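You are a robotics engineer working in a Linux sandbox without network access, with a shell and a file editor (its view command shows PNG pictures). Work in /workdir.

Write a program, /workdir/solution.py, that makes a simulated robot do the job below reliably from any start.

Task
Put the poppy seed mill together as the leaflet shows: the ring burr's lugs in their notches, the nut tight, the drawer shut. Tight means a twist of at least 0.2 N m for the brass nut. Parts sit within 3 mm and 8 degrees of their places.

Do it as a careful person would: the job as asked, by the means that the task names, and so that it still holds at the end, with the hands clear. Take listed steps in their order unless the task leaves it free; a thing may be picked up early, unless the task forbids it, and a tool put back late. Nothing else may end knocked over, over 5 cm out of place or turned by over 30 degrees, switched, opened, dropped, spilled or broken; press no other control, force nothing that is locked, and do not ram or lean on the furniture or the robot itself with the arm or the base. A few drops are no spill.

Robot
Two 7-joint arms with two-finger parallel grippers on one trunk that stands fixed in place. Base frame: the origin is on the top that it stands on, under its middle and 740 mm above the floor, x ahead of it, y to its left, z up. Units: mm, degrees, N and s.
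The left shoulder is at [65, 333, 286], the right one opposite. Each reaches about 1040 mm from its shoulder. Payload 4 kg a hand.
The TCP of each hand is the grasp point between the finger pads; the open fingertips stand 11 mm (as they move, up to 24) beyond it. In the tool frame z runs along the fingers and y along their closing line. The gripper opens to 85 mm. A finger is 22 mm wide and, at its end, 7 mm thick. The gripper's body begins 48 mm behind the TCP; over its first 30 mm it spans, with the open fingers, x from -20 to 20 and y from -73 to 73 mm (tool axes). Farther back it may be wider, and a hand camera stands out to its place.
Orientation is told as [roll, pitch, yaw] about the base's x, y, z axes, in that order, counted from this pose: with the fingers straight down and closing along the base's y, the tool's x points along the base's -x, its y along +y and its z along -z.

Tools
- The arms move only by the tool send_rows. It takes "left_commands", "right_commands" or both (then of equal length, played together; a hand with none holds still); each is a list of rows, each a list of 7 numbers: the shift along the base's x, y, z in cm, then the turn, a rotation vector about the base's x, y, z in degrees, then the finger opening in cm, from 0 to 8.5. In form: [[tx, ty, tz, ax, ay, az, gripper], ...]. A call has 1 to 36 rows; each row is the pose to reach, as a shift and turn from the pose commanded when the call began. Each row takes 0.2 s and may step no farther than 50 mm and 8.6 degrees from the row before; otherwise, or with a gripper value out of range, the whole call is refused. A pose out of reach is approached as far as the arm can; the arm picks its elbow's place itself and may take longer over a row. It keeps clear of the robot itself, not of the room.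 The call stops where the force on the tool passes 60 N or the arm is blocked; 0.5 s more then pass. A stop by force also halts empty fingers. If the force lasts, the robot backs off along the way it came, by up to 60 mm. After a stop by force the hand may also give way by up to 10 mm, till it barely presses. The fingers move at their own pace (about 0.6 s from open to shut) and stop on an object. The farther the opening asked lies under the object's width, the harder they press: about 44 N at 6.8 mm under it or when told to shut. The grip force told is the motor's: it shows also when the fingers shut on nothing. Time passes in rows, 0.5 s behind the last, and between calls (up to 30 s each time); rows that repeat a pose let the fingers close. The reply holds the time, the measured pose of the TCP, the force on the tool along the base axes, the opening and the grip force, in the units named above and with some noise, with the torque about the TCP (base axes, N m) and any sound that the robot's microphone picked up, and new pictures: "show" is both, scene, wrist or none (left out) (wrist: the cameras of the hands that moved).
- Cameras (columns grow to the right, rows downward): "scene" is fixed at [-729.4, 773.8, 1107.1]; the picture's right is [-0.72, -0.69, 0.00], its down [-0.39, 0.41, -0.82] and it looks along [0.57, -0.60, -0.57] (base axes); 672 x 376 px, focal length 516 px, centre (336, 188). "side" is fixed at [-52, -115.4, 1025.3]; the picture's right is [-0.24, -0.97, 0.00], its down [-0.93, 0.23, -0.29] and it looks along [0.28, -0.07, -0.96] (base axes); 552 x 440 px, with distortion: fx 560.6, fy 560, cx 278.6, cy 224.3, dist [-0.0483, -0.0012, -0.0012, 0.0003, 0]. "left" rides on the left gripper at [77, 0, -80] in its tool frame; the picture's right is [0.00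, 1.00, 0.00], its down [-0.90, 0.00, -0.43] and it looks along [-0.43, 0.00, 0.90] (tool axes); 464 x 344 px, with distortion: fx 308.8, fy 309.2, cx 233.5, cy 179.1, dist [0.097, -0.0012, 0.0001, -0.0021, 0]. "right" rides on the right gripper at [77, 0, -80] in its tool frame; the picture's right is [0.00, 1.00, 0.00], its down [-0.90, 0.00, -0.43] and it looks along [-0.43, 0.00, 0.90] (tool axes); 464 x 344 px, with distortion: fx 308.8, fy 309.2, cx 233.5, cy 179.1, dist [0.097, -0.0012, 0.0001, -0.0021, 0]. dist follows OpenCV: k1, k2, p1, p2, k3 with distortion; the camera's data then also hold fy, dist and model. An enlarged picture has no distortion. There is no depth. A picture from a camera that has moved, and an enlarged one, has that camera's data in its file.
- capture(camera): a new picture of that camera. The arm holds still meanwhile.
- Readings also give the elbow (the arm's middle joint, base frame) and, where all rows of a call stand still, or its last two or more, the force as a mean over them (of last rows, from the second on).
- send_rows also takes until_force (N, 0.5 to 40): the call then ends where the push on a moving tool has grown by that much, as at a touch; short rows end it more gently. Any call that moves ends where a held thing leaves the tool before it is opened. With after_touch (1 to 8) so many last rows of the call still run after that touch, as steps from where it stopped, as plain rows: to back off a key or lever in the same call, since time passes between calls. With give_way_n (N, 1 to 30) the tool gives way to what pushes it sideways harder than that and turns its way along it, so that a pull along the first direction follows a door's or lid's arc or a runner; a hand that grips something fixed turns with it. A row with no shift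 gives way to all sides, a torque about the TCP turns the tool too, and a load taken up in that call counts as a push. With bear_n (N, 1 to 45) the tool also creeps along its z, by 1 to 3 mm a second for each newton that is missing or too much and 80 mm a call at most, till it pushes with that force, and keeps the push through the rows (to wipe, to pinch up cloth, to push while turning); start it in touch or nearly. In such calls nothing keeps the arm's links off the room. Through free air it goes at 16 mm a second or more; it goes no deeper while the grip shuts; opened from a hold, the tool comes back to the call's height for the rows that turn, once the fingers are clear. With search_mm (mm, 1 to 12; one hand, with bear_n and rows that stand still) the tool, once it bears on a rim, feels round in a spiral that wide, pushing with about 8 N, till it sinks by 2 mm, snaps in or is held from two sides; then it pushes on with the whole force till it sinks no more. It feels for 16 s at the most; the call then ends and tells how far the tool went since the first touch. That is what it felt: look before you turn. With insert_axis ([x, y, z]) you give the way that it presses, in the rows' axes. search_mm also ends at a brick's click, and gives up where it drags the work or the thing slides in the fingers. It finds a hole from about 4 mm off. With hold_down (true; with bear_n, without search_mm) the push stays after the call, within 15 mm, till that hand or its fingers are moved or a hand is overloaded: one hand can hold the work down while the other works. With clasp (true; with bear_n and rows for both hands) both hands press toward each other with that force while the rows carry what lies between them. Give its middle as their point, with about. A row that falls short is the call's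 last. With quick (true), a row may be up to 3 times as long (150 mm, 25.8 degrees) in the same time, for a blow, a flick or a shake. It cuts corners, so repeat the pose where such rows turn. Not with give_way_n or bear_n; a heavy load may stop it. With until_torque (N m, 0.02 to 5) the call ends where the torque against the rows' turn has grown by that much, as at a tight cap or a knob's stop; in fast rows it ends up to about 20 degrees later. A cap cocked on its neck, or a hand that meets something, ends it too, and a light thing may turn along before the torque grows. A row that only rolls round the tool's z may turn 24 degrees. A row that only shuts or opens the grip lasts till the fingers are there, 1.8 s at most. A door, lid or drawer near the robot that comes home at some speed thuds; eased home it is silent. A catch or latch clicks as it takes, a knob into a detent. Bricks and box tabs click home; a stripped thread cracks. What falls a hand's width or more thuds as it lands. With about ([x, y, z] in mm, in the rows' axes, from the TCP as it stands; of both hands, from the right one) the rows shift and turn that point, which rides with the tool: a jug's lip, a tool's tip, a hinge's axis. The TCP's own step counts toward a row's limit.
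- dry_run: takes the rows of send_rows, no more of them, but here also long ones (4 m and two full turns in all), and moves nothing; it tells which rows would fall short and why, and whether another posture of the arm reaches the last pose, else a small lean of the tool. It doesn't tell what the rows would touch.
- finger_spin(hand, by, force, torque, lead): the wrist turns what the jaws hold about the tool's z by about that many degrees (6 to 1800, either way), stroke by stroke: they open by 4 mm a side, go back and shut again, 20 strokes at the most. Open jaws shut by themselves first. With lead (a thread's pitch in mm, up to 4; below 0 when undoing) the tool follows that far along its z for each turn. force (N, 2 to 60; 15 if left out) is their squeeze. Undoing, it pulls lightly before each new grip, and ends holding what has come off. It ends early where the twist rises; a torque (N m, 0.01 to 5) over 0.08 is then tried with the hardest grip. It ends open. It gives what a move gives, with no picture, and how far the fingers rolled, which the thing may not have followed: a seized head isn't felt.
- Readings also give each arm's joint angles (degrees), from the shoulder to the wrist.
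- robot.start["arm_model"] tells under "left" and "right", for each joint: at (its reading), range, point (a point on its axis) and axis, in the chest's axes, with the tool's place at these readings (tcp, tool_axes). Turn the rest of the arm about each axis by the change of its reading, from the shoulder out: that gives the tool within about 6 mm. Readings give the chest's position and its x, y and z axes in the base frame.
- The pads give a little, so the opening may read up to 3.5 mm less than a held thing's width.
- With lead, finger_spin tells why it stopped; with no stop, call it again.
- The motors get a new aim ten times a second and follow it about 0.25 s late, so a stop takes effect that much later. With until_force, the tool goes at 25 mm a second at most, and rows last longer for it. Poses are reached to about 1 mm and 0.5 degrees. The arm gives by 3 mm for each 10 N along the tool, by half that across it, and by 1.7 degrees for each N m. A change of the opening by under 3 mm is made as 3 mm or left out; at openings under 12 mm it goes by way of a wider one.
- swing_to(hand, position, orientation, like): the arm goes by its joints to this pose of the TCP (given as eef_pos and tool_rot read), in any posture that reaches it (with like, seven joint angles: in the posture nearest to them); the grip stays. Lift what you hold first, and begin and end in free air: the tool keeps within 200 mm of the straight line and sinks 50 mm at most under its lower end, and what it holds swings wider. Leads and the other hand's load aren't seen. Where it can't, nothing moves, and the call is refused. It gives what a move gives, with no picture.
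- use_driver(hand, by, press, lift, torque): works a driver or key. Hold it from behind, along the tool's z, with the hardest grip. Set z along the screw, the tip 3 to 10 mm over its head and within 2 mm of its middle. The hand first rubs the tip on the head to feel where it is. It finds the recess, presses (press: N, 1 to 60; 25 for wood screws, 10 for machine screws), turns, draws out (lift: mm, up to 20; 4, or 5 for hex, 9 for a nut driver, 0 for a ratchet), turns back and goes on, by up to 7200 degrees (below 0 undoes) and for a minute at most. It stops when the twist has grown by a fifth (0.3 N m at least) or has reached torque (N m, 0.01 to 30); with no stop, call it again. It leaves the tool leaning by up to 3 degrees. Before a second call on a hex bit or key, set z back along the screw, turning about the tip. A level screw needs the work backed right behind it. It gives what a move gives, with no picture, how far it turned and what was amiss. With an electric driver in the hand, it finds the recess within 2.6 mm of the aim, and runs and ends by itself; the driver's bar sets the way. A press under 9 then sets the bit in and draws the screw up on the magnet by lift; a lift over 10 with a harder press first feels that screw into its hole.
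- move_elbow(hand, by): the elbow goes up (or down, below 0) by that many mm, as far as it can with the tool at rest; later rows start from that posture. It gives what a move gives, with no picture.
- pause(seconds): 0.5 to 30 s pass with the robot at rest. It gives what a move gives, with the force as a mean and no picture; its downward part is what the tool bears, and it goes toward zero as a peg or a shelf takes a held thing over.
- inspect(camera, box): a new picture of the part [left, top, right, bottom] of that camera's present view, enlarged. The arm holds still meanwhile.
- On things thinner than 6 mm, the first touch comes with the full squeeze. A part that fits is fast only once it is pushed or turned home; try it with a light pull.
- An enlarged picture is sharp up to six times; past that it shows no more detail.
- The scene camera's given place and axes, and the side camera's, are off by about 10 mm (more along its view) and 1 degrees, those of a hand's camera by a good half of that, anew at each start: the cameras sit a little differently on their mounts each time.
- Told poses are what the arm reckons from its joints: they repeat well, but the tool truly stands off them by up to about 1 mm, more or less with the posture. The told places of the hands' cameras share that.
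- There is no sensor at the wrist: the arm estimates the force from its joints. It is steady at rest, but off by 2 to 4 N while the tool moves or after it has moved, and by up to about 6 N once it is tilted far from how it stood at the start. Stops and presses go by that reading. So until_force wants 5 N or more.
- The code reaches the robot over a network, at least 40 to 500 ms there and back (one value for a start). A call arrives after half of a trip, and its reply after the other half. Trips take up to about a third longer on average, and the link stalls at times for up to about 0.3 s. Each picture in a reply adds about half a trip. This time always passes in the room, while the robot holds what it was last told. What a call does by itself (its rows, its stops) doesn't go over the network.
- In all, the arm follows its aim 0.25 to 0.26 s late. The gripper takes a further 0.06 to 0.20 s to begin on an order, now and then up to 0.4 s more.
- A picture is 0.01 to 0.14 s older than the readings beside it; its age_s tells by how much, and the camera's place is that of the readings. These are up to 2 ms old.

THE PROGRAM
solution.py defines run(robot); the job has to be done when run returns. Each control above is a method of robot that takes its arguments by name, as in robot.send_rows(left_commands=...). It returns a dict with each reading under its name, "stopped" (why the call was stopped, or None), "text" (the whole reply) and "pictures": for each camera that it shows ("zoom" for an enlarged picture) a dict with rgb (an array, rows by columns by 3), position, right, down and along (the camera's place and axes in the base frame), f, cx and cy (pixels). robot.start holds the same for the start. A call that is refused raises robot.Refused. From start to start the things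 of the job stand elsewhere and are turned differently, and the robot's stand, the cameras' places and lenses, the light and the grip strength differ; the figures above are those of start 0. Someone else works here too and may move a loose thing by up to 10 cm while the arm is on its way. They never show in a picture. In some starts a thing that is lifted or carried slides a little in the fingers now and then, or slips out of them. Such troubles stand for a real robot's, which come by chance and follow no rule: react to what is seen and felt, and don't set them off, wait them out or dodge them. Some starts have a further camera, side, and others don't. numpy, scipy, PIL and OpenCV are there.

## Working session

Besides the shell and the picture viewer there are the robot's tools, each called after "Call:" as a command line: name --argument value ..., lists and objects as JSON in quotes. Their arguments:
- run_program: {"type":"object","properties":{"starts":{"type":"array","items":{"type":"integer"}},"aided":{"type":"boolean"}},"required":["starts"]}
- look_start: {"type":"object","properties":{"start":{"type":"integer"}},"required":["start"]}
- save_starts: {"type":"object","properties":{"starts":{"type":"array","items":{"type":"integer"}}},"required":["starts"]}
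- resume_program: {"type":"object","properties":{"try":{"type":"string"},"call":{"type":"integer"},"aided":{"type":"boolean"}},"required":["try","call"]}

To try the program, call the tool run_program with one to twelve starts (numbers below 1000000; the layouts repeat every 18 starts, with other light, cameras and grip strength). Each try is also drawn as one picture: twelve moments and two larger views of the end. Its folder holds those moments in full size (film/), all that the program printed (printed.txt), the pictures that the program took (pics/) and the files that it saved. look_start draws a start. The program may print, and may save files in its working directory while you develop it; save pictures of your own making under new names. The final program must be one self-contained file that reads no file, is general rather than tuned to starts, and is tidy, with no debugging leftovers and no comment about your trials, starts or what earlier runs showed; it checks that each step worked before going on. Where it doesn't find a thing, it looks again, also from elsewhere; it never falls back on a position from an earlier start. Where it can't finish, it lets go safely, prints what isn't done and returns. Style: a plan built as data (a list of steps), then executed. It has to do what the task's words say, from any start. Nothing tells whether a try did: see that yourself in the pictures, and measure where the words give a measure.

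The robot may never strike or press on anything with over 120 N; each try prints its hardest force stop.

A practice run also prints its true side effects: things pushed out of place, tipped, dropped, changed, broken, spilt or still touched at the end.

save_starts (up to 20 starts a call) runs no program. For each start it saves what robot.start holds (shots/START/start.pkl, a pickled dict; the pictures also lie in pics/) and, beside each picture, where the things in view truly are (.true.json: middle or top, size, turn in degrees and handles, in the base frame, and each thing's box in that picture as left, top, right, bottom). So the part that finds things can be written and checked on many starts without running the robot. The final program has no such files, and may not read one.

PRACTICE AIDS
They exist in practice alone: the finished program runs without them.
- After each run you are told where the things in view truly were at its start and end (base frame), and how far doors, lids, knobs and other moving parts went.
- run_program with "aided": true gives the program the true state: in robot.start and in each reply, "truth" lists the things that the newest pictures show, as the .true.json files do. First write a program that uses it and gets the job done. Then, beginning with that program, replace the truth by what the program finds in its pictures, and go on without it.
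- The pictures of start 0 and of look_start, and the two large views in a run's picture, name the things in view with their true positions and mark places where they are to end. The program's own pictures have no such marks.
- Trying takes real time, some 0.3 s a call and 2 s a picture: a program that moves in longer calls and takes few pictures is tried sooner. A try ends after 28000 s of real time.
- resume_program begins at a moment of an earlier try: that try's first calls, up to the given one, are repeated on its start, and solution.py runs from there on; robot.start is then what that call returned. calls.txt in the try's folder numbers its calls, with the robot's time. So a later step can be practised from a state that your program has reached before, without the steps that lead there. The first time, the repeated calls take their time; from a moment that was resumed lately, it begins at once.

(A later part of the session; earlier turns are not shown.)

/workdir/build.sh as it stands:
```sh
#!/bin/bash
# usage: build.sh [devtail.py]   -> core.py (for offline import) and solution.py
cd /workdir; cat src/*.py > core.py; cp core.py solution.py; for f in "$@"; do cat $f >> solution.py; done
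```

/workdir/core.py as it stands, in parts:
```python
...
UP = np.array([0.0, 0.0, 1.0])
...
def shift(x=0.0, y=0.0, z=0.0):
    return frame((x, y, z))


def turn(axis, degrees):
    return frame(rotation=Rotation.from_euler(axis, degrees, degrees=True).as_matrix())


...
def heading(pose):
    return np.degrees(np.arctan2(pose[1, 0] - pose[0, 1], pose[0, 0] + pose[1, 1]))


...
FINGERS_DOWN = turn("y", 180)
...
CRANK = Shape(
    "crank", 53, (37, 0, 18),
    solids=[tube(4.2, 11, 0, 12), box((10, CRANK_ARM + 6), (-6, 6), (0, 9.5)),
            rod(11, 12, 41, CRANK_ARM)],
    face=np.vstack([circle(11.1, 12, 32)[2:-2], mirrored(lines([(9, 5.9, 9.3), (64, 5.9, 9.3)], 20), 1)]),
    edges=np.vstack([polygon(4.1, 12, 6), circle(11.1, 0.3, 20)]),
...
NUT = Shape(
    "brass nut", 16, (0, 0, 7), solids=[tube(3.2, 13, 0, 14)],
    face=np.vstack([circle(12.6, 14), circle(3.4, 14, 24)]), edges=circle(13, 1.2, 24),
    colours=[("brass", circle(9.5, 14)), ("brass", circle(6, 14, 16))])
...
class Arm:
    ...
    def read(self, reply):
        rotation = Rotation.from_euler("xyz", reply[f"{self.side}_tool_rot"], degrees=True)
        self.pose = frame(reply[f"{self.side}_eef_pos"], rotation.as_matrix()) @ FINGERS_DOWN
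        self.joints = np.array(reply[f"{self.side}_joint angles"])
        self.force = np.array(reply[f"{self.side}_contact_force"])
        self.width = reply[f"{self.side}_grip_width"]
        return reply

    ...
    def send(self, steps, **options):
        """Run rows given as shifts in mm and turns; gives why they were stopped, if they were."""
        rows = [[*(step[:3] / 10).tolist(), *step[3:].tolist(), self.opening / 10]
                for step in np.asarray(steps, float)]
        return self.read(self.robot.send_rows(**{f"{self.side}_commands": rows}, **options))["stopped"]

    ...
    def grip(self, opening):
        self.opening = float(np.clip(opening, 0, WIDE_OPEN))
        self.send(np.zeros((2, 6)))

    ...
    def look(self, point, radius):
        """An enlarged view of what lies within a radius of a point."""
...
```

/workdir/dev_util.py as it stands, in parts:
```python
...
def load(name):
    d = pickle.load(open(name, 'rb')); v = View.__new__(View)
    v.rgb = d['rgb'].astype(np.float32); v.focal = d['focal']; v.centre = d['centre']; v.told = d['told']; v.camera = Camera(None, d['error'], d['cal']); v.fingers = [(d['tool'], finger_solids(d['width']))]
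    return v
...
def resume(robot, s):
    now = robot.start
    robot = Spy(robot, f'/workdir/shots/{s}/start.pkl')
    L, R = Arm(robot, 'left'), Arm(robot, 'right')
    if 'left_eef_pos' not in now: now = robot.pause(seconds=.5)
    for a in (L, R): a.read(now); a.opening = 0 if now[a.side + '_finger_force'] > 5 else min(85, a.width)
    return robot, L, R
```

```bash
cd /workdir && cat src/d_arm.py src/e_world.py dev_util.py m4.py
```

```text
# -------------------------------------------------------------------------------------- arms

WIDE_OPEN = 85.0


def fingertips(opening):
    """How far the fingertips stand beyond the TCP; they swing on 57 mm links."""
    return 24.2 - 57.15 + np.sqrt(57.15 ** 2 - (opening / 2 - 6) ** 2)


def finger_solids(opening):
    tip, gap = fingertips(opening), opening / 2
    return [solid for side in (-1, 1) for solid in (
        box((-11.5, 11.5), (side * gap, side * (gap + 9)), (tip - 16, tip + 0.5)),
        box((-13, 13), (side * gap, side * (gap + 15)), (tip - 38, tip - 16)),
        box((-20, 20), (side * gap, side * (gap + 28)), (tip - 70, tip - 38)))]


class Chain:
    """An arm's kinematics, with its elbow kept up in the plane of shoulder and wrist."""
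    FREE = [0, 1, 3, 4, 5, 6]

    def __init__(self, model, chest):
        self.rest, self.limits = np.array(model["at"]), np.array(model["range"])
        self.axes, self.points = unit(np.array(model["axis"])), np.array(model["point"]) + chest
        self.tool = frame(np.array(model["tcp"]) + chest, np.array(model["tool_axes"]).T)

    def forward(self, joints):
        """The tool's poses, and each joint's point and axis, for joint angles (n, 7)."""
        links, points, axes = np.tile(np.eye(4), (len(joints), 1, 1)), [], []
        for angle, point, axis in zip(np.radians(joints - self.rest).T, self.points, self.axes):
            points.append(links[:, :3, :3] @ point + links[:, :3, 3])
            axes.append(links[:, :3, :3] @ axis)
            links[:, :3, :3] = links[:, :3, :3] @ Rotation.from_rotvec(angle[:, None] * axis).as_matrix()
            links[:, :3, 3] = points[-1] - links[:, :3, :3] @ point
        return links @ self.tool, np.stack(points, 1), np.stack(axes, 1)

    def inverse(self, poses):
        """Joint angles for tool poses, and how far within their limits (below 0: out of reach)."""
        wrist = poses[:, :3, 3] - 310 * poses[:, :3, 2] - self.points[0]
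        joints = np.tile([0, 25, 0, 90, 0, 65, 0.0], (len(poses), 1))
        joints[:, 0] = self.axes[0, 2] * np.degrees(np.arctan2(wrist[:, 1], wrist[:, 0]))
        twist = (invert(self.forward(joints)[0]) @ poses).transpose(1, 2, 0)
        joints[:, 6] = heading(twist) * np.sign(self.axes[6] @ self.tool[:3, 2])
        for _ in range(14):
            tools, points, axes = self.forward(joints)
            turns = Rotation.from_matrix(poses[:, :3, :3] @ tools[:, :3, :3].transpose(0, 2, 1))
            error = np.hstack([(poses - tools)[:, :3, 3] / 300, turns.as_rotvec()])
            slopes = np.dstack([np.cross(axes, tools[:, None, :3, 3] - points) / 300, axes])[:, self.FREE]
            step = np.linalg.solve(slopes @ slopes.transpose(0, 2, 1) + 1e-3 * np.eye(6),
                                   slopes @ error[..., None])[..., 0]
            joints[:, self.FREE] += np.degrees(step / np.maximum(1, 2 * np.abs(step).max(1, keepdims=True)))
            joints[:, 3] = joints[:, 3].clip(5, 170)
        joints = (joints + 180) % 360 - 180
        margin = np.minimum(joints - self.limits[:, 0], self.limits[:, 1] - joints).min(1)
        return joints, np.where(np.linalg.norm(error, axis=1) < 3e-3, margin, -99)


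class Arm:
    """One arm with its gripper and camera."""

    def __init__(self, robot, side):
        self.robot, self.side = robot, side
        self.chain = Chain(robot.start["arm_model"][side], np.array(robot.start["chest position"]))
        self.read(robot.start)
        self.opening, self.lens = min(self.width, WIDE_OPEN), robot.start["pictures"][side]
        self.camera = Camera(invert(self.pose) @ picture_pose(self.lens))

    def read(self, reply):
        rotation = Rotation.from_euler("xyz", reply[f"{self.side}_tool_rot"], degrees=True)
        self.pose = frame(reply[f"{self.side}_eef_pos"], rotation.as_matrix()) @ FINGERS_DOWN
        self.joints = np.array(reply[f"{self.side}_joint angles"])
        self.force = np.array(reply[f"{self.side}_contact_force"])
        self.width = reply[f"{self.side}_grip_width"]
        return reply

    def swing(self, joints):
        """Go to joint angles in free air, in legs short enough to need no detour."""
        poses = self.chain.forward(np.linspace(self.joints, joints, 13))[0]
        path = poses[:, :3, 3]
        chord = np.linspace(path[0], path[-1], 13)
        if np.linalg.norm(path - chord, axis=1).max() > 130 or path[:, 2].min() < chord[:, 2].min() - 30:
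            self.swing((self.joints + joints) / 2)
            return self.swing(joints)
        angles = Rotation.from_matrix((poses[-1] @ FINGERS_DOWN)[:3, :3]).as_euler("xyz", degrees=True)
        reply = self.read(self.robot.swing_to(hand=self.side, position=path[-1].tolist(),
                                              orientation=angles.tolist(), like=joints.tolist()))
        if reply["stopped"]:
            raise Setback(f"the {self.side} arm was stopped: {reply['stopped']}")

    def send(self, steps, **options):
        """Run rows given as shifts in mm and turns; gives why they were stopped, if they were."""
        rows = [[*(step[:3] / 10).tolist(), *step[3:].tolist(), self.opening / 10]
                for step in np.asarray(steps, float)]
        return self.read(self.robot.send_rows(**{f"{self.side}_commands": rows}, **options))["stopped"]

    def move(self, offset, spin=(0, 0, 0), pace=25.0, **options):
        """Shift and turn the tool in a straight line, by at most `pace` mm a row."""
        count = int(max(min(np.linalg.norm(offset) / pace, 34), np.linalg.norm(spin) / 6)) + 1
        return self.send(np.outer(np.arange(1, count + 1) / count, np.r_[offset, spin]), **options)

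    def go(self, pose, pace=25.0, **options):
        spin = Rotation.from_matrix(pose[:3, :3] @ self.pose[:3, :3].T).as_rotvec(degrees=True)
        return self.move((pose - self.pose)[:3, 3], spin, pace, **options)

    def settle(self, pose):
        """Go to a pose in free air, and take up what the arm falls short of it."""
        for _ in range(3):
            if self.go(pose):
                raise Setback(f"the {self.side} arm met something")
            if np.abs(pose - self.pose)[:3, 3].max() < 0.25:
                return

    def grip(self, opening):
        self.opening = float(np.clip(opening, 0, WIDE_OPEN))
        self.send(np.zeros((2, 6)))

    def view(self, picture):
        return View(picture, self.camera, [(self.pose, finger_solids(self.width))])

    def enlarge(self, corners):
        return self.robot.inspect(camera=self.side, box=[float(c) for c in corners])["pictures"]["zoom"]

    def look(self, point, radius):
        """An enlarged view of what lies within a radius of a point."""
        eye = self.pose @ self.camera.on_tool @ nudge(self.camera.error)
        x, y, z = carry(invert(eye), point[None])[0]
        size = np.array(self.lens["rgb"].shape[1::-1])
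        half = size * np.clip(self.lens["f"] * radius / z / size[1], 1 / 12, 1 / 2)
        middle = np.array([self.lens["cx"], self.lens["cy"]]) + self.lens["f"] * np.array([x, y]) / z
        middle = np.clip(middle, half, size - half)
        return self.view(self.enlarge([*(middle - half), *(middle + half)]))

    def look_round(self):
        """The camera's whole view at twice its resolution."""
        size = np.array(self.lens["rgb"].shape[1::-1])
        tile = size // 2 + 6
        corners = [(size - tile) * [i, j] for j in (0, 1) for i in (0, 1)]
        return self.view(stitched([self.enlarge([*corner, *(corner + tile)]) for corner in corners]))

    def eye_on(self, point, yaw, tilt, distance):
        """The tool pose at which the camera looks at a point from a distance."""
        pose = turn("z", yaw) @ turn("y", tilt) @ FINGERS_DOWN
        return moved(pose, point - carry(pose @ self.camera.on_tool, np.array([[0, 0, distance]]))[0])


# ------------------------------------------------------------------------------- obstacles

def hand_spheres(opening):
    """The hand as spheres (x, y, z, radius) in the tool frame; the first PAD_SPHERES are its pads."""
    tip, gap = fingertips(opening), opening / 2
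    pads = [(x, gap + 3.5, tip - 3.5, 3.5) for x in (-8.5, -3, 3, 8.5)]
    pads += [(x, gap + r, tip - back, r) for back, r in ((11, 5), (21, 6), (31, 7)) for x in (r - 12, 12 - r)]
    links = [(x, y, z, r) for x in (-7, 7) for y, z, r in (
        (gap + 16, tip - 50, 13), (gap / 2 + 33, tip / 2 - 62, 13), (min(gap + 35, 58), -76, 15))]
    links += [(0, 24, -68, 20), (0, 24, -92, 20), (78, 12, -94, 21), (55, 28, -149, 24)]
    middle = [(0, 0, -67, 20), (0, 0, -120, 39), (0, 0, -160, 42), (0, 0, -210, 47), (0, 0, -260, 47),
              (-44, 0, -98, 21), (48, 0, -105, 16), (55, 0, -149, 24)]
    flip = [1, -1, 1, 1]
    return np.vstack([pads, np.multiply(pads, flip), links, np.multiply(links, flip), middle])


PAD_SPHERES = 20
TRUNK = [(shift(), [rod(50, 0, 45), rod(30, 0, 105), box((-110, 75), (-27, 27), (88, 105))]),
         (shift(-6, 0, 105) @ turn("y", -13), [rod(24, 0, 420)]),
         (shift(60, 330), [rod(50, 0, 340)]), (shift(60, -330), [rod(50, 0, 340)])]


def leaflet(foot):
    """The leaflet's easel in the mill's frame, if its foot were that far behind the shaft."""
    slope = unit(np.array([-0.82, 0, 0.57]))
    return [Solid([slope, UP, (-1, 0, 0), (0, 1, 0), (0, -1, 0)], [slope[0] * foot, 270, -foot, 260, 260])]


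def clearance(bodies, poses, spheres):
    """The least gap between spheres that ride on each pose and the bodies."""
    return (distance_to(bodies, carry(poses, spheres[:, :3])) - spheres[:, 3]).min(-1)


# ---- dev helpers
import pickle, json
np.set_printoptions(precision=2, suppress=True, linewidth=200)
def overlay(view, items, name, others=()):
    im = cv2.resize(np.clip(view.rgb, 0, 255).astype(np.uint8)[:, :, ::-1], None, fx=2, fy=2, interpolation=cv2.INTER_CUBIC) if view.rgb.shape[1] < 600 else np.clip(view.rgb, 0, 255).astype(np.uint8)[:, :, ::-1].copy()
    k = 2 if view.rgb.shape[1] < 600 else 1
    for shape, pose in items:
        e = visible_edges(view, shape, pose, others)
        for u, v in view.project(carry(pose, e[:, :3])):
            cv2.circle(im, (int((u + .5) * k * 16 - 8), int((v + .5) * k * 16 - 8)), 20, (0, 0, 255), -1, cv2.LINE_AA, 4)
    cv2.imwrite(name + '.jpg', im, [cv2.IMWRITE_JPEG_QUALITY, 90])
def keep(view, name):
    pickle.dump(dict(rgb=np.clip(view.rgb, 0, 255).astype(np.uint8), focal=view.focal, centre=view.centre, told=view.told, error=view.camera.error.copy(), cal=view.camera.calibrated, tool=view.fingers[0][0], width=2 * abs(view.fingers[0][1][3].offsets[4])), open(name + '.pkl', 'wb'))
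def load(name):
    d = pickle.load(open(name, 'rb')); v = View.__new__(View)
    v.rgb = d['rgb'].astype(np.float32); v.focal = d['focal']; v.centre = d['centre']; v.told = d['told']; v.camera = Camera(None, d['error'], d['cal']); v.fingers = [(d['tool'], finger_solids(d['width']))]
    return v
def pv(p):
    return np.r_[p[:3, 3], Rotation.from_matrix(p[:3, :3]).as_euler('xyz', degrees=True)].round(2).tolist()
class Spy:
    """wraps robot: remembers last reply, logs stops and sounds"""
    def __init__(s, robot, first=None):
        s._r = robot; s.start = dict(robot.start); s.Refused = robot.Refused; s.last = robot.start; s.n = 0; s.truth = {}
        if first and 'left' not in s.start.get('pictures', {}):
            s.start = pickle.load(open(first, 'rb'))
        s._t(robot.start)
    def _t(s, rep):
        t = rep.get('truth')
        if t:
            for x in (t['things'] if isinstance(t, dict) else t): s.truth[x['name']] = x
    def __getattr__(s, name):
        def call(**kw):
            rep = getattr(s._r, name)(**kw); s.n += 1; s._t(rep)
            if 'time_s' in rep:
                s.last = rep
                ex = [l for l in rep['text'].split('\n') if not l.split(':')[0].startswith(('left_', 'right_', 'chest', 'time', 'truth')) and 'joints allow' not in l]
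                if ex: print('    #%d' % s.n, name, ' | '.join(ex)[:400])
            return rep
        return call
    def st(s, h, tag=''):
        r = s.last
        print(tag, '#%d' % s.n, r['time_s'], r[h + '_eef_pos'], r[h + '_tool_rot'], 'F', r[h + '_contact_force'], 'T', r[h + '_wrist_torque'], 'w', r[h + '_grip_width'], r[h + '_finger_force'])
def tool_at(p, yaw, tilt=0): return moved(turn('z', yaw) @ turn('y', tilt) @ FINGERS_DOWN, p)
def resume(robot, s):
    now = robot.start
    robot = Spy(robot, f'/workdir/shots/{s}/start.pkl')
    L, R = Arm(robot, 'left'), Arm(robot, 'right')
    if 'left_eef_pos' not in now: now = robot.pause(seconds=.5)
    for a in (L, R): a.read(now); a.opening = 0 if now[a.side + '_finger_force'] > 5 else min(85, a.width)
    return robot, L, R
def pinch(x, low, width, tilt=0, yaw=0):
    return (shift(x) @ turn("z", yaw) @ shift(-np.clip(tilt / 4, -5, 5), 0, low + 11 * abs(np.sin(np.radians(tilt))))
            @ turn("y", tilt) @ FINGERS_DOWN @ shift(z=-fingertips(width)))
def wall(flip):
    return shift(45.75, 0, 40) @ turn('y', 29) @ turn('z', 90 + 180 * flip) @ FINGERS_DOWN @ shift(z=20 - fingertips(4))
def up(R, z=215): R.move(UP * (z - R.pose[2, 3]))
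def best(R, poses, path=(0, 80, 200)):
    m = np.min([R.chain.inverse(moved(poses, h * UP))[1] for h in path], 0); return int(np.minimum(m, 40).argmax()), m.max()
def pick(robot, R, sh, guess, tool, w, spins):
    for attempt in range(3):
        P = np.array([guess @ turn('z', a) @ tool for a in spins]); i, m = best(R, P); t = turn('z', spins[i]) @ tool
        R.grip(max(w + 12, 16)); hover = P[i] @ shift(z=-75); sw(R, moved(hover, UP * (215 - hover[2, 3]))); R.go(hover); R.send(np.zeros((1, 6)))
        v = R.look(carry(guess, np.array([sh.middle]))[0], sh.size + 20); p, s = detect(v, sh); overlay(v, [(sh, p)], sh.name[:9] + '0')
        if sh.period == 180 and abs(heading(invert(guess) @ p)) > 90: p = p @ turn('z', 180)
        if not sh.period: p = frame(p[:3, 3], guess[:3, :3])
        print('==', sh.name, pv(p), round(s, 2), spins[i], m); g = p @ t
        R.settle(g @ shift(z=-25)); R.go(g, until_force=8); held = invert(R.pose) @ p
        R.grip(0); robot.st('right', 'grip'); R.move(30 * UP, pace=8); up(R); robot.st('right', 'up')
        if R.width > w - 4 and R.width > 1: return held
        guess = p
def place(robot, R, sh, held, mill, seat, spins, w, stop, others):
    P = np.array([mill @ seat @ turn('z', a) @ invert(held) for a in spins]); i, m = best(R, P, (0, 100)); S = mill @ seat @ turn('z', spins[i])
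    top = SHAFT_TIP + 6 - S[2, 3]
    sw(R, moved(P[i], (top + 25) * UP)); R.settle(moved(P[i], top * UP))
    v = R.look(carry(R.pose @ held, np.array([sh.middle]))[0], sh.size + 8); keep(v, sh.name[:9] + '1')
    p, s = refine(v, sh, R.pose @ held, [3, 3, 1, 2, 2, 3 if sh.period else 0]); print('in hand', pv(invert(R.pose @ held) @ p), round(s, 2)); overlay(v, [(sh, p)], sh.name[:9] + '1')
    held = invert(R.pose) @ p
    v = R.look(mill[:3, 3] + 85 * UP, 75); keep(v, sh.name[:9] + '2')
    m, s = refine(v, MILL, mill, [2, 2, 1, 0, 0, 1], (1.2, .8, .5), others=[(p, sh.solids)] + others); print('mill', pv(invert(mill) @ m), round(s, 2)); overlay(v, [(MILL, m)], sh.name[:9] + '2', [(p, sh.solids)] + others)
    R.settle(moved(S @ invert(held), top * UP))
    r = R.move(UP * (stop - top), pace=3, until_force=7); robot.st('right', 'in'); print('   part', pv(invert(S) @ R.pose @ held))
    return held, S
def leave(robot, R, sh, w, mill):
    R.grip(max(w + 9, 16)); robot.st('right', 'open'); R.go(R.pose @ shift(z=-35)); up(R, 230)
    v = R.look(mill[:3, 3] + 95 * UP, 70); keep(v, sh.name[:9] + '3'); overlay(v, [], sh.name[:9] + '3'); print(robot.truth.get(sh.name))
def stand(T, sh):
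    t = T[sh.name]; return shift(*t['centre'][:2]) @ turn('z', t['yaw'] + (90 if sh is DRAWER else 0)) @ shift(-sh.middle[0])
ALL = list(range(0, 360, 15))
def sw(R, pose):
    q, m = R.chain.inverse(pose[None]); assert m[0] > 0, 'unreachable'; R.swing(q[0])
```

```bash
cd /workdir && cat m5.py m6.py m7.py m8.py; python3 - <<'E'
import json
for s in range(18):
    t=json.load(open(f'shots/{s}/pics/000_scene.true.json'))
    th=t['things'] if isinstance(t,dict) else t
    print(s, [(x['name'][:8], [round(c) for c in x.get('centre',x.get('top',[0,0,0]))][:2]) for x in th])
E
ls shots/0 shots/0/pics
```

```text
def run(robot):
    robot = Spy(robot); T = dict(robot.truth)
    L, R = Arm(robot, 'left'), Arm(robot, 'right')
    R.camera.error = np.array([1.46, 4.65, -2.43, -.39, .22, .21]); R.camera.calibrated = True
    L.swing(tool_at((300, 570, 400), 180)); mill = shift(419.28, -144.34) @ turn('z', .1); others = []
    for sh, tool, w, seat, stop, sym in ((WASHER, pinch(0, 1.5, 23, 15), 23, shift(z=58), 24, ALL), (CONE, pinch(0, 2, 38), 38, shift(z=66), 18, ALL),
            (RING, pinch(0, 24, 57, 20), 57, shift(z=58) @ turn('z', 90), -2, (0, 180)), (FUNNEL, wall(0), 4, shift(z=82), -5, ALL), (CRANK, pinch(0, 2, 22), 22, shift(z=128) @ turn('z', -90), -2, (0,))):
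        held = pick(robot, R, sh, stand(T, sh), tool, w, ALL if sh is not CRANK else (0, 180))
        held, S = place(robot, R, sh, held, mill, seat, sym, w, stop, others)
        leave(robot, R, sh, w, mill); others.append((S, sh.solids))
def run(robot):
    robot, L, R = resume(robot, 7)
    R.camera.error = np.array([1.46, 4.65, -2.43, -.39, .22, .21]); R.camera.calibrated = True
    mill = shift(419.28, -144.34) @ turn('z', .1); others = [(mill @ shift(z=82), FUNNEL.solids), (mill @ shift(z=58), RING.solids), (mill @ shift(z=66), CONE.solids)]
    held = pick(robot, R, CRANK, shift(238.9, -249.3) @ turn('z', -108.3), pinch(0, 2, 22, 20, 180), 22, (0,))
    held, S = place(robot, R, CRANK, held, mill, shift(z=128) @ turn('z', -90), (0,), 22, 13, others)
    R.settle(moved(S @ invert(held), 13 * UP)); robot.st('right', 'settled'); print('   part', pv(invert(S) @ R.pose @ held))
    v = R.look(mill[:3, 3] + 145 * UP, 25); overlay(v, [(CRANK, R.pose @ held)], 'crank4')
    r = R.move(UP * -16, pace=1, until_force=7); robot.st('right', 'in'); print('   part', pv(invert(S) @ R.pose @ held))
    if (invert(S) @ R.pose @ held)[2, 3] > 4:
        R.send(np.zeros((2, 6)), bear_n=9, search_mm=3, insert_axis=[0, 0, -1]); robot.st('right', 'search'); print('   part', pv(invert(S) @ R.pose @ held))
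    v = R.look(mill[:3, 3] + 135 * UP, 25); overlay(v, [(CRANK, R.pose @ held)], 'crank5')
    leave(robot, R, CRANK, 22, mill)
    held = pick(robot, R, NUT, shift(141.2, -210.4), pinch(0, 2, 26, 25), 26, ALL)
    P = np.array([shift(340, -330) @ turn('z', a) @ invert(held) for a in ALL]); i, m = best(R, P)
    R.swing(moved(P[i], 180 * UP)); R.go(moved(P[i], 10 * UP)); R.move(-12 * UP, pace=2, until_force=7); robot.st('right', 'put'); print(pv(R.pose @ held)); R.grip(38); up(R)
    held = pick(robot, R, NUT, shift(340, -330), pinch(0, 2, 26), 26, ALL)
    held, S = place(robot, R, NUT, held, mill, shift(z=140), (0, 45, 90, 135, 180, 225, 270, 315), 26, 17, others)
    R.settle(moved(S @ invert(held), 17 * UP)); robot.st('right', 'settled'); print('   part', pv(invert(S) @ R.pose @ held))
    r = R.move(UP * -16, pace=1, until_force=6); robot.st('right', 'in'); print('   part', pv(invert(S) @ R.pose @ held))
    v = R.look(mill[:3, 3] + 155 * UP, 25); overlay(v, [(NUT, R.pose @ held)], 'nut5'); print(robot.truth.get(NUT.name), R.joints)
def run(robot):
    robot, L, R = resume(robot, 7)
    R.camera.error = np.array([1.46, 4.65, -2.43, -.39, .22, .21]); R.camera.calibrated = True
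    mill = shift(419.28, -144.34) @ turn('z', .1); others = [(mill @ shift(z=82), FUNNEL.solids), (mill @ shift(z=58), RING.solids), (mill @ shift(z=128) @ turn('z', -90), CRANK.solids)]
    held = pick(robot, R, NUT, shift(141.2, -210.4), pinch(0, 2, 26, -25), 26, ALL)
    P = np.array([shift(330, -330) @ turn('z', a) @ invert(held) for a in ALL]); i, m = best(R, P)
    sw(R, moved(P[i], 180 * UP))
    R.go(moved(P[i], 10 * UP)); R.move(-12 * UP, pace=2, until_force=7); robot.st('right', 'put'); print(pv(R.pose @ held)); R.grip(38); up(R)
    held = pick(robot, R, NUT, shift(330, -330), pinch(0, 2, 26), 26, ALL)
    held, S = place(robot, R, NUT, held, mill, shift(z=140), (0, 45, 90, 135, 180, 225, 270, 315), 26, 19, others)
    for d in ([.3, 0, 0], [.3, 0, 0], [.3, 0, 0], [-.3, 0, 0], [-.3, 0, 0], [-.3, 0, 0], [0, .5, 0], [0, .5, 0], [0, -.5, 0], [0, -.5, 0], [0, 0, 0], [0, 0, 0], [0, 0, 1], [0, 0, 1], [0, 0, -1], [0, 0, -1]):
        p = R.pose[:3, 3].copy(); R.move(np.array(d, float)); print(d, R.pose[:3, 3] - p)
    R.settle(moved(S @ invert(held), 17 * UP)); robot.st('right', 'settled'); print('   part', pv(invert(S) @ R.pose @ held))
    r = R.move(UP * -16, pace=1, until_force=6); robot.st('right', 'in'); print('   part', pv(invert(S) @ R.pose @ held))
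    v = R.look(mill[:3, 3] + 155 * UP, 25); overlay(v, [(NUT, R.pose @ held)], 'nut5'); print(robot.truth.get(NUT.name), R.joints)
def run(robot):
    robot, L, R = resume(robot, 7)
    R.camera.error = np.array([1.46, 4.65, -2.43, -.39, .22, .21]); R.camera.calibrated = True
    mill = shift(419.28, -144.34) @ turn('z', .1); z = 140.0
    def tr():
        v = R.look(mill[:3, 3] + 150 * UP, 30); n, c = robot.truth.get(NUT.name), robot.truth.get(CRANK.name); print('    nut', n['foot_top_z'], n['yaw'], 'crank', c['yaw'], c['tilt'], c['centre']); return v
    def roll(deg, dz=0, step=24, **kw):
        n = int(np.ceil(abs(deg) / step)); return R.send(np.outer(np.arange(1, n + 1) / n, [0, 0, dz, 0, 0, deg]), **kw)
    print(R.joints); up(R, 230); sw(R, tool_at(mill[:3, 3] + 230 * UP, -140)); print(R.joints)
    for step in (8, 24):
        for d in (40, 40, 40, -120, -40, -40, -40, 120): roll(d, step=step); print(step, d, R.joints, robot.last['time_s'])
        sw(R, tool_at(mill[:3, 3] + 230 * UP, -140))
    roll(30, step=8); R.go(tool_at(mill[:3, 3] + UP * (z + 4 + 23.6), heading(R.pose @ FINGERS_DOWN)))
    R.grip(0); tr()
    for k in range(12):
        r = roll(-12, step=4); robot.st('right', 'turned'); tr()
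        if abs(robot.last['right_wrist_torque'][2]) > .6: break
    R.grip(38); robot.st('right', 'open'); tr()
0 [('thrust w', [379, -335]), ('cone bur', [280, -238]), ('ring bur', [193, -147]), ('brass fu', [252, 70]), ('crank', [192, -341]), ('seed dra', [126, 41]), ('brass nu', [221, -59]), ('leaflet', [537, -134]), ('sugar sn', [310, 175]), ('gingerbr', [360, 265]), ('gingerbr', [402, 265]), ('gingerbr', [318, 265])]
1 [('thrust w', [323, -366]), ('cone bur', [353, -312]), ('ring bur', [271, -165]), ('brass fu', [448, 78]), ('crank', [151, -161]), ('seed dra', [245, 3]), ('brass nu', [412, -249]), ('leaflet', [634, -179])]
2 [('thrust w', [281, -293]), ('cone bur', [315, -144]), ('ring bur', [177, -185]), ('brass fu', [414, 43]), ('crank', [404, -291]), ('seed dra', [136, -24]), ('brass nu', [298, -54]), ('leaflet', [631, -113]), ('sugar sn', [410, 175])]
3 [('thrust w', [160, -401]), ('cone bur', [381, -421]), ('ring bur', [425, -338]), ('brass fu', [388, -18]), ('crank', [230, -243]), ('seed dra', [225, -13]), ('brass nu', [214, -326]), ('leaflet', [581, -223]), ('sugar sn', [360, 125]), ('gingerbr', [452, 215]), ('gingerbr', [410, 215]), ('gingerbr', [368, 215]), ('gingerbr', [326, 215]), ('biscuit ', [368, 215]), ('green gu', [225, 126])]
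4 [('thrust w', [205, -295]), ('cone bur', [214, -231]), ('ring bur', [345, -289]), ('brass fu', [316, 23]), ('crank', [26, -121]), ('seed dra', [123, 47]), ('brass nu', [193, -343]), ('leaflet', [532, -163]), ('gingerbr', [402, 265]), ('sugar sn', [310, 175]), ('gingerbr', [360, 265])]
5 [('thrust w', [361, -215]), ('cone bur', [282, -344]), ('ring bur', [175, -310]), ('brass fu', [316, 83]), ('crank', [447, -303]), ('seed dra', [161, -63]), ('brass nu', [495, -177]), ('leaflet', [630, -69]), ('sugar sn', [410, 175])]
6 [('thrust w', [235, -524]), ('cone bur', [356, -434]), ('ring bur', [316, -535]), ('brass fu', [333, -172]), ('crank', [245, -311]), ('seed dra', [178, -443]), ('brass nu', [351, -325]), ('gingerbr', [502, 65]), ('gingerbr', [460, 65]), ('sugar sn', [410, -25]), ('gingerbr', [418, 65]), ('leaflet', [602, -304]), ('biscuit ', [418, 65]), ('gingerbr', [376, 65]), ('gingerbr', [334, 65]), ('green gu', [275, -24])]
7 [('thrust w', [223, -205]), ('cone bur', [311, -215]), ('ring bur', [401, -306]), ('brass fu', [392, 66]), ('crank', [227, -286]), ('seed dra', [207, -33]), ('brass nu', [142, -211]), ('leaflet', [625, -125]), ('sugar sn', [410, 175]), ('gingerbr', [502, 265])]
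8 [('thrust w', [424, -304]), ('cone bur', [307, -256]), ('ring bur', [164, -297]), ('brass fu', [399, 13]), ('crank', [317, -82]), ('seed dra', [184, -181]), ('brass nu', [313, -321]), ('leaflet', [637, -128]), ('sugar sn', [410, 175])]
9 [('thrust w', [229, -336]), ('cone bur', [166, -295]), ('ring bur', [420, -304]), ('brass fu', [454, 19]), ('crank', [319, -260]), ('seed dra', [292, -89]), ('brass nu', [144, -117]), ('leaflet', [637, -163]), ('sugar sn', [410, 175]), ('gingerbr', [502, 265]), ('gingerbr', [460, 265]), ('gingerbr', [418, 265]), ('biscuit ', [418, 265]), ('gingerbr', [376, 265]), ('green gu', [275, 176])]
10 [('thrust w', [111, -220]), ('cone bur', [359, -339]), ('ring bur', [311, -218]), ('brass fu', [172, 61]), ('crank', [328, -92]), ('seed dra', [302, 65]), ('brass nu', [159, -280]), ('leaflet', [615, -122]), ('sugar sn', [410, 175])]
11 [('thrust w', [124, -605]), ('cone bur', [343, -355]), ('ring bur', [258, -641]), ('brass fu', [417, -244]), ('crank', [229, -534]), ('seed dra', [199, -291]), ('brass nu', [295, -424]), ('gingerbr', [460, -35]), ('gingerbr', [502, -35]), ('gingerbr', [418, -35]), ('gingerbr', [376, -35]), ('biscuit ', [418, -35]), ('gingerbr', [334, -35]), ('leaflet', [634, 165]), ('sugar sn', [410, -125]), ('red gumd', [275, -20])]
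12 [('thrust w', [351, -209]), ('cone bur', [267, -76]), ('ring bur', [451, -317]), ('brass fu', [428, -22]), ('crank', [272, -216]), ('seed dra', [193, 81]), ('brass nu', [318, -36]), ('leaflet', [626, -136])]
13 [('thrust w', [461, -153]), ('cone bur', [480, -469]), ('ring bur', [343, -359]), ('brass fu', [450, -57]), ('crank', [140, -213]), ('seed dra', [322, -209]), ('brass nu', [485, -380]), ('sugar sn', [410, 75]), ('leaflet', [634, -232]), ('gingerbr', [460, 165]), ('gingerbr', [502, 165]), ('gingerbr', [418, 165]), ('gingerbr', [376, 165]), ('gingerbr', [334, 165]), ('biscuit ', [418, 165])]
14 [('thrust w', [316, -19]), ('cone bur', [483, -340]), ('ring bur', [206, -324]), ('brass fu', [435, 30]), ('crank', [311, -223]), ('seed dra', [203, -85]), ('brass nu', [317, -121]), ('sugar sn', [410, 125]), ('leaflet', [638, -193]), ('gingerbr', [460, 215]), ('gingerbr', [502, 215]), ('gingerbr', [418, 215])]
15 [('thrust w', [461, -27]), ('cone bur', [232, -347]), ('ring bur', [450, -310]), ('brass fu', [342, 77]), ('crank', [240, -253]), ('seed dra', [179, -70]), ('brass nu', [371, -262]), ('leaflet', [610, -180]), ('sugar sn', [410, 175]), ('gingerbr', [460, 265]), ('gingerbr', [502, 265]), ('gingerbr', [418, 265])]
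16 [('thrust w', [346, -80]), ('cone bur', [218, -165]), ('ring bur', [225, -320]), ('brass fu', [368, 17]), ('crank', [303, -133]), ('seed dra', [181, 23]), ('brass nu', [380, -312]), ('leaflet', [612, -162]), ('sugar sn', [410, 175])]
17 [('thrust w', [197, -199]), ('cone bur', [103, -149]), ('ring bur', [342, -281]), ('brass fu', [260, 7]), ('crank', [204, -144]), ('seed dra', [110, 15]), ('brass nu', [233, -352]), ('leaflet', [535, -155]), ('sugar sn', [310, 175])]
shots/0:
pics
start.pkl

shots/0/pics:
000_left.json
000_left.png
000_left.true.json
000_right.json
000_right.png
000_right.true.json
000_scene.json
000_scene.png
000_scene.true.json
000_side.json
000_side.png
000_side.true.json
```

View /workdir/start0/pics/000_scene.png

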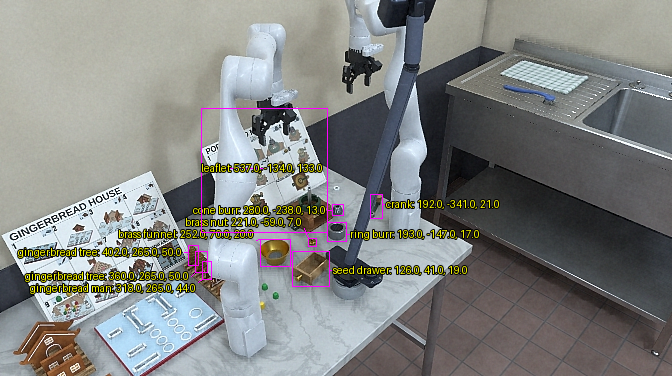

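View /workdir/start0/pics/000_side.png

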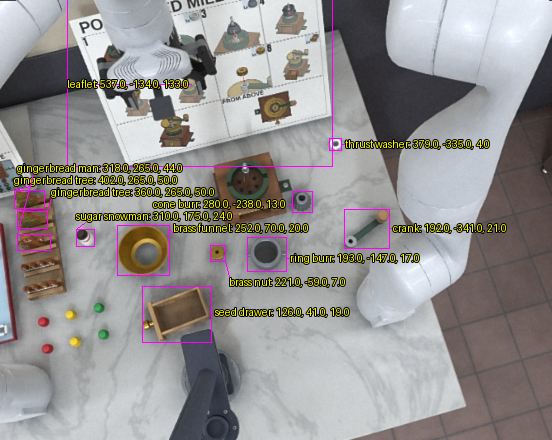

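```bash
cd /workdir && python3 - <<'E'
import pickle, numpy as np
for s in (0,6,11):
    st=pickle.load(open(f'shots/{s}/start.pkl','rb'))
    print(s, st['chest position'], list(st['pictures']), st['left_eef_pos'], st['right_eef_pos'], st['left_tool_rot'], st['right_tool_rot'])
for h in ('left','right'):
    m=st['arm_model'][h]; print(h, m['range']); print(np.round(m['point'])); 
for s in range(18):
    st=pickle.load(open(f'shots/{s}/start.pkl','rb'))
    print(s, st['chest position'], list(st['pictures']), st['left_eef_pos'], st['right_eef_pos'], st['left_tool_rot'], st['right_tool_rot'])
E
cat /tmp/t1.py; cat m2.py | head -60
```

```text
0 [-0.1, 0.2, 285.8] ['scene', 'right', 'left', 'side'] [371.3, -59.5, 340.2] [415.2, -487.5, 355.6] [-0.1, 0.0, 0.0] [0.0, 0.0, 0.0]
6 [0.0, -0.1, 285.9] ['scene', 'right', 'left', 'side'] [538.4, -76.2, 300.0] [427.9, -529.8, 323.1] [0.0, -0.1, 0.0] [0.0, 0.0, 0.1]
11 [0.2, -0.1, 285.6] ['scene', 'right', 'left', 'side'] [460.2, -12.0, 400.9] [170.4, -662.2, 412.7] [-0.1, 0.0, 0.2] [0.0, 0.0, -0.1]
left [[-175.0, 175.0], [-126.0, 126.0], [-175.0, 175.0], [2.0, 145.0], [-175.0, 175.0], [-117.0, 117.0], [-175.0, 175.0]]
[[  60.  330. -128.]
 [  64.  334.    0.]
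 [ 149.  266.  180.]
 [ 227.  189.  360.]
 [ 380.   55.  403.]
 [ 460.  -11.  425.]
 [ 460.  -12.  257.]]
right [[-175.0, 175.0], [-126.0, 126.0], [-175.0, 175.0], [2.0, 145.0], [-175.0, 175.0], [-117.0, 117.0], [-175.0, 175.0]]
[[  60. -330. -128.]
 [  56. -333.    0.]
 [  60. -351.  210.]
 [  76. -363.  419.]
 [ 140. -561.  430.]
 [ 170. -662.  436.]
 [ 170. -662.  269.]]
0 [-0.1, 0.2, 285.8] ['scene', 'right', 'left', 'side'] [371.3, -59.5, 340.2] [415.2, -487.5, 355.6] [-0.1, 0.0, 0.0] [0.0, 0.0, 0.0]
1 [0.1, -0.0, 285.9] ['scene', 'right', 'left', 'side'] [456.2, -57.8, 420.3] [439.6, -508.2, 353.4] [-0.1, 0.0, 0.1] [0.0, 0.0, 0.0]
2 [-0.0, 0.1, 285.9] ['scene', 'right', 'left', 'side'] [452.5, -81.3, 343.3] [424.8, -476.2, 345.0] [0.0, 0.0, 0.0] [-0.2, 0.0, 0.1]
3 [-0.0, 0.1, 285.8] ['scene', 'right', 'left', 'side'] [452.4, -76.9, 329.2] [426.9, -455.1, 373.5] [0.0, 0.0, 0.0] [0.0, 0.0, 0.0]
4 [-0.1, 0.1, 285.8] ['scene', 'right', 'left', 'side'] [542.7, -30.2, 327.8] [427.3, -531.2, 352.1] [0.0, 0.0, 0.0] [0.0, 0.0, 0.0]
5 [-0.2, -0.1, 285.9] ['scene', 'right', 'left', 'side'] [453.7, -72.1, 386.1] [383.7, -546.4, 389.6] [0.0, 0.0, 0.0] [0.1, 0.0, 0.0]
6 [0.0, -0.1, 285.9] ['scene', 'right', 'left', 'side'] [538.4, -76.2, 300.0] [427.9, -529.8, 323.1] [0.0, -0.1, 0.0] [0.0, 0.0, 0.1]
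7 [-0.2, 0.1, 285.8] ['scene', 'right', 'left', 'side'] [539.0, -70.1, 299.8] [406.1, -476.5, 354.0] [0.0, 0.0, 0.1] [0.1, 0.1, 0.0]
8 [-0.0, 0.0, 285.8] ['scene', 'right', 'left', 'side'] [453.2, -78.6, 361.6] [405.9, -481.6, 403.1] [0.0, 0.0, 0.1] [-0.1, 0.2, 0.0]
9 [0.1, -0.0, 285.9] ['scene', 'right', 'left', 'side'] [542.6, -29.4, 299.6] [389.4, -528.9, 369.1] [0.0, 0.0, 0.1] [0.0, 0.0, 0.0]
10 [0.0, 0.0, 285.7] ['scene', 'right', 'left', 'side'] [453.6, -75.5, 339.0] [436.0, -509.5, 390.0] [-0.1, -0.1, 0.0] [0.0, 0.0, 0.0]
11 [0.2, -0.1, 285.6] ['scene', 'right', 'left', 'side'] [460.2, -12.0, 400.9] [170.4, -662.2, 412.7] [-0.1, 0.0, 0.2] [0.0, 0.0, -0.1]
12 [-0.1, -0.0, 285.9] ['scene', 'right', 'left', 'side'] [459.1, -18.0, 424.1] [343.6, -421.5, 425.4] [0.0, 0.0, 0.0] [-0.1, 0.0, 0.0]
13 [-0.1, -0.1, 285.6] ['scene', 'right', 'left', 'side'] [458.4, -42.8, 402.5] [380.0, -482.9, 355.1] [-0.1, -0.2, 0.1] [0.0, 0.0, 0.1]
14 [-0.1, 0.1, 286.0] ['scene', 'right', 'left', 'side'] [459.6, -1.2, 425.9] [408.7, -519.0, 409.3] [-0.1, 0.0, 0.1] [0.0, 0.0, 0.1]
15 [-0.1, 0.0, 286.0] ['scene', 'right', 'left', 'side'] [459.2, 4.7, 386.9] [428.5, -457.9, 338.2] [0.1, 0.1, 0.2] [-0.1, -0.1, -0.2]
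16 [-0.1, -0.0, 285.7] ['scene', 'right', 'left', 'side'] [369.4, -72.3, 390.4] [411.3, -473.4, 345.2] [0.0, 0.0, 0.0] [0.0, 0.0, 0.0]
17 [-0.2, -0.0, 285.9] ['scene', 'right', 'left', 'side'] [454.1, -72.7, 349.7] [358.6, -464.2, 347.4] [0.2, 0.0, 0.1] [0.0, 0.0, 0.0]
import sys,glob,json,pickle,time; sys.path.insert(0,'/workdir')
from core import *
np.set_printoptions(precision=1,suppress=True)
for s in (0,3,4,5,11,13):
    th={}
    for f in glob.glob(f'shots/{s}/pics/*.true.json'):
        for t in json.load(open(f))['things']: th[t['name']]=t
    for h in('right','left'):
        T=[pickle.load(open(f'runs/007_start{s}/{h}{k}.pkl','rb')) for k in range(4)]
        fing=[(frame(T[0]['p'],T[0]['R']),[box((-13,13),(q*42,q*60),(-60,11)) for q in(-1,1)])]
        v=View(stitched(T),Camera(None),fing); t0=time.time(); out=[]
        for sh in (MILL,WASHER,CONE,RING,FUNNEL,CRANK,NUT,DRAWER):
            r=detect(v,sh)
            if r is None: out.append(sh.name[-4:]+' -'); continue
            c=carry(r[0],np.array([sh.middle]))[0]
            if sh is MILL: out.append(f'mill {c[:2]} {heading(r[0]):.0f} {r[1]:.2f}'); continue
            t=th[sh.name]; dy=(heading(r[0])-t['yaw']-(90 if sh is DRAWER else 0)+sh.period/2)%sh.period-sh.period/2 if sh.period else 0
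            out.append(f"{sh.name[-4:]} {np.linalg.norm(c[:2]-t['centre'][:2]):.0f}"+(f'/{dy:.0f}' if sh.period else '')+f' {r[1]:.2f}')
        print(s,h[0],' | '.join(out),f'{time.time()-t0:.1f}s')
def run(robot):
    robot, L, R = resume(robot, 7)
    R.camera.error = np.array([1.87,4.51,6.32,-.37,.13,.38]); R.camera.calibrated = True
    c = np.array([310.6, -215.0, 0])
    R.go(tool_at(c + 150 * UP, -90)); 
    R.swing(R.eye_on(c + 13 * UP, -90, 85, 200)) if False else None
    for low, w, cmd in ((22.5, 22, 0), (19, 24, 0), (12, 30, 0), (6, 35, 0), (1, 38.8, 35.5), (1, 38.8, 0)):
        R.grip(52); R.settle(tool_at(c + 110 * UP, -90))
        v = R.look(c + 13 * UP, 45); p, s = detect(v, CONE); c = p[:3, 3] * [1, 1, 0]; print('== cone', c, low)
        g = tool_at(c + UP * (low + fingertips(w)), -90)
        R.settle(moved(g, 25 * UP)); R.settle(g)
        R.grip(cmd); robot.st('right', 'grip'); R.send(np.zeros((3, 6))); robot.st('right', 'grip')
        R.move(8 * UP, pace=2); robot.st('right', 'up')
        v = R.look(c + 20 * UP, 35); overlay(v, [], f'c{low}_{cmd}')
        R.send(np.zeros((15, 6))); robot.st('right', 'wait')
        if R.width > 10: R.move(-7.5 * UP, pace=2)
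```

```bash
cd /workdir && ls runs; tail -45 runs/018_start7/printed.txt | cut -c1-220; grep -h finger_spin runs/01[67]_start7/printed.txt | cut -c1-500 | head
```

```text
002_start6
003_start6
004_start6
005_start7
006_start7
007_start0
007_start11
007_start13
007_start3
007_start4
007_start5
008_start7
009_start7
010_start7
011_start7
012_start7
013_start7
014_start7
015_start7
016_start7
017_start7
018_start7
[-16.8  43.8 -73.1 105.   45.9  67.8  12.8]
[ 26.6  17.6  -0.9 100.4   0.4  61.9  12.2]
8 40 [ 20.4  18.   -9.1 100.2   3.4  62.1  49.2] 436.9
8 40 [ 13.8  18.9 -17.6  99.7   6.1  62.5  86.7] 438.5
8 40 [  7.2  19.8 -26.4  99.8   9.6  62.6 123.1] 440.0
8 -120 [ 26.8  17.5  -0.5 100.5   0.1  62.   12.4] 443.6
8 -40 [ 32.2  17.5   6.7 100.6  -2.4  62.1 -24.8] 445.1
8 -40 [ 37.7  17.4  14.  101.   -5.   62.  -62.1] 446.7
8 -40 [ 43.4  17.9  21.5 101.   -7.5  62.5 -99.4] 448.2
8 120 [ 24.9  17.5  -2.8 100.5   1.   61.9  11.8] 451.8
24 40 [  4.7  20.2 -30.3 100.   11.6  62.6  41.5] 453.6
24 40 [-13.6  29.2 -60.5  99.2  27.5  67.7  65.7] 454.6
24 40 [-20.7  46.8 -87.4  98.9  47.2  81.7  86.2] 455.6
24 -120 [ 26.5  17.6  -0.8 100.3   0.3  62.3  12.4] 457.6
24 -40 [ 48.6  18.3  28.2 101.2  -9.5  62.8 -17.6] 458.7
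24 -40 [ 68.8  24.2  58.5 102.  -22.5  66.4 -43.5] 459.8
24 -40 [ 79.5  40.   87.4 102.3 -40.9  78.6 -63.6] 460.8
24 120 [ 26.5  17.6  -0.7 100.4   0.1  62.1  12.9] 462.9
    nut [140.0, 154.0] 80.0 crank -90.0 1 [420.0, -183.0, 148.0]
turned #26 468.7 [419.0, -144.3, 167.1] [0.1, 0.0, -121.8] F [0.1, 0.4, 0.6] T [-0.14, -0.03, 0.04] w 26.5 23.0
    nut [140.0, 154.0] 68.0 crank -90.0 1 [420.0, -183.0, 148.0]
turned #28 469.9 [419.0, -144.3, 167.1] [0.1, 0.0, -134.1] F [1.2, -0.1, 0.9] T [-0.06, 0.1, 0.05] w 26.5 22.9
    nut [140.0, 154.0] 56.0 crank -91.0 1 [420.0, -183.0, 148.0]
turned #30 471.1 [419.0, -144.3, 167.0] [0.1, 0.0, -145.8] F [0.3, -1.4, 0.3] T [0.22, 0.13, 0.0] w 26.5 22.1
    nut [140.0, 154.0] 45.0 crank -91.0 1 [420.0, -183.0, 148.0]
turned #32 472.4 [419.2, -144.4, 167.0] [-0.2, 0.0, -158.0] F [1.6, -0.2, 0.7] T [-0.08, 0.07, -0.04] w 26.5 22.4
    nut [140.0, 154.0] 34.0 crank -91.0 1 [420.0, -183.0, 148.0]
turned #34 473.6 [419.2, -144.5, 167.0] [-0.2, 0.0, -170.0] F [1.8, -1.1, 1.4] T [0.18, 0.14, 0.01] w 26.5 22.9
    nut [140.0, 154.0] 22.0 crank -91.0 0 [420.0, -183.0, 148.0]
turned #36 474.8 [419.2, -144.5, 166.9] [-0.2, 0.0, 178.1] F [0.6, 0.2, 1.3] T [-0.26, 0.1, -0.03] w 26.5 22.4
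    nut [140.0, 154.0] 10.0 crank -91.0 0 [420.0, -183.0, 148.0]
turned #38 476.1 [419.2, -144.6, 166.9] [-0.2, 0.0, 166.1] F [0.4, -0.1, 0.5] T [-0.13, -0.12, 0.15] w 26.5 22.8
    nut [140.0, 154.0] -2.0 crank -91.0 0 [420.0, -183.0, 148.0]
turned #40 477.3 [419.1, -144.7, 166.8] [-0.2, 0.0, 154.0] F [0.9, 0.0, 1.3] T [-0.12, 0.12, 0.11] w 26.5 22.5
    nut [140.0, 154.0] -14.0 crank -91.0 0 [420.0, -183.0, 149.0]
turned #42 479.3 [419.0, -144.6, 166.8] [-0.1, 0.0, 142.2] F [1.5, -0.7, 1.2] T [0.06, 0.1, 0.04] w 26.5 22.8
    nut [140.0, 154.0] -25.0 crank -91.0 0 [420.0, -183.0, 148.0]
turned #44 480.5 [419.1, -144.8, 166.9] [-0.1, 0.0, 130.5] F [0.2, -0.2, -0.3] T [0.15, -0.02, 0.25] w 25.9 22.4
    nut [140.0, 154.0] -34.0 crank -91.0 0 [420.0, -183.0, 148.0]
turned #46 481.7 [418.9, -144.6, 166.9] [-0.1, 0.1, 118.6] F [1.6, -0.8, -0.1] T [-0.04, 0.16, 0.23] w 26.5 22.3
    nut [140.0, 154.0] -41.0 crank -91.0 0 [420.0, -183.0, 148.0]
turned #48 483.1 [418.9, -144.8, 167.4] [0.1, 0.0, 106.2] F [-0.2, -0.9, 0.2] T [-0.16, -0.05, 0.19] w 26.8 22.8
    nut [140.0, 154.0] -41.0 crank -91.0 0 [420.0, -183.0, 148.0]
open #50 485.0 [418.9, -144.8, 167.1] [0.1, 0.0, 106.1] F [1.0, 0.0, 0.9] T [-0.27, 0.0, 0.11] w 38.0 0.0
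    nut [140.0, 154.0] -41.0 crank -91.0 0 [420.0, -183.0, 148.0]
    #1 finger_spin fingers rolled: 360.0 | strokes: 3
    #3 finger_spin fingers rolled: 720.0 | strokes: 5
    #5 finger_spin fingers rolled: 750.0 | strokes: 5
    #7 finger_spin fingers rolled: 420.0 | strokes: 6 | stopped: the grip shut on nothing
```

```bash
cd /workdir && cat > m9.py <<'E'
def run(robot):
    robot, L, R = resume(robot, 7)
    R.camera.error = np.array([1.46, 4.65, -2.43, -.39, .22, .21]); R.camera.calibrated = True
    mill = shift(419.28, -144.34) @ turn('z', .1); z = 140.0
    def tr():
        v = R.look(mill[:3, 3] + 150 * UP, 30); n, c = robot.truth.get(NUT.name), robot.truth.get(CRANK.name); return ' nut', n['yaw'], 'crank', c['yaw']
    def roll(deg, dz=0, step=8, **kw):
        n = int(np.ceil(abs(deg) / step)); return R.send(np.outer(np.arange(1, n + 1) / n, [0, 0, dz, 0, 0, deg]), **kw)
    def tq(n=5):
        t = np.array([robot.pause(seconds=.5)['right_wrist_torque'][2] for _ in range(n)]); return t
    print('free', tq(8), R.joints); roll(150); print('free', tq(8), R.joints)
    R.grip(0); print('gripped', tq(), tr())
    for k in range(8):
        r = roll(-5, step=2.5); t = tq(); print(k, round(heading(R.pose @ FINGERS_DOWN), 1), t, round(t.mean(), 2), R.width, tr())
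    R.grip(38); print('open', tq(), tr())
    rep = robot.finger_spin(hand='right', by=60, torque=0.35, lead=1, force=40); R.read(rep); print(rep['text'][-300:]); print(tr())
E
./build.sh dev_util.py m4.py m9.py; tail -3 runs/018_start7/calls.txt
```

```text
307 483.1 s inspect
308 485.0 s send_rows
309 485.1 s inspect
```

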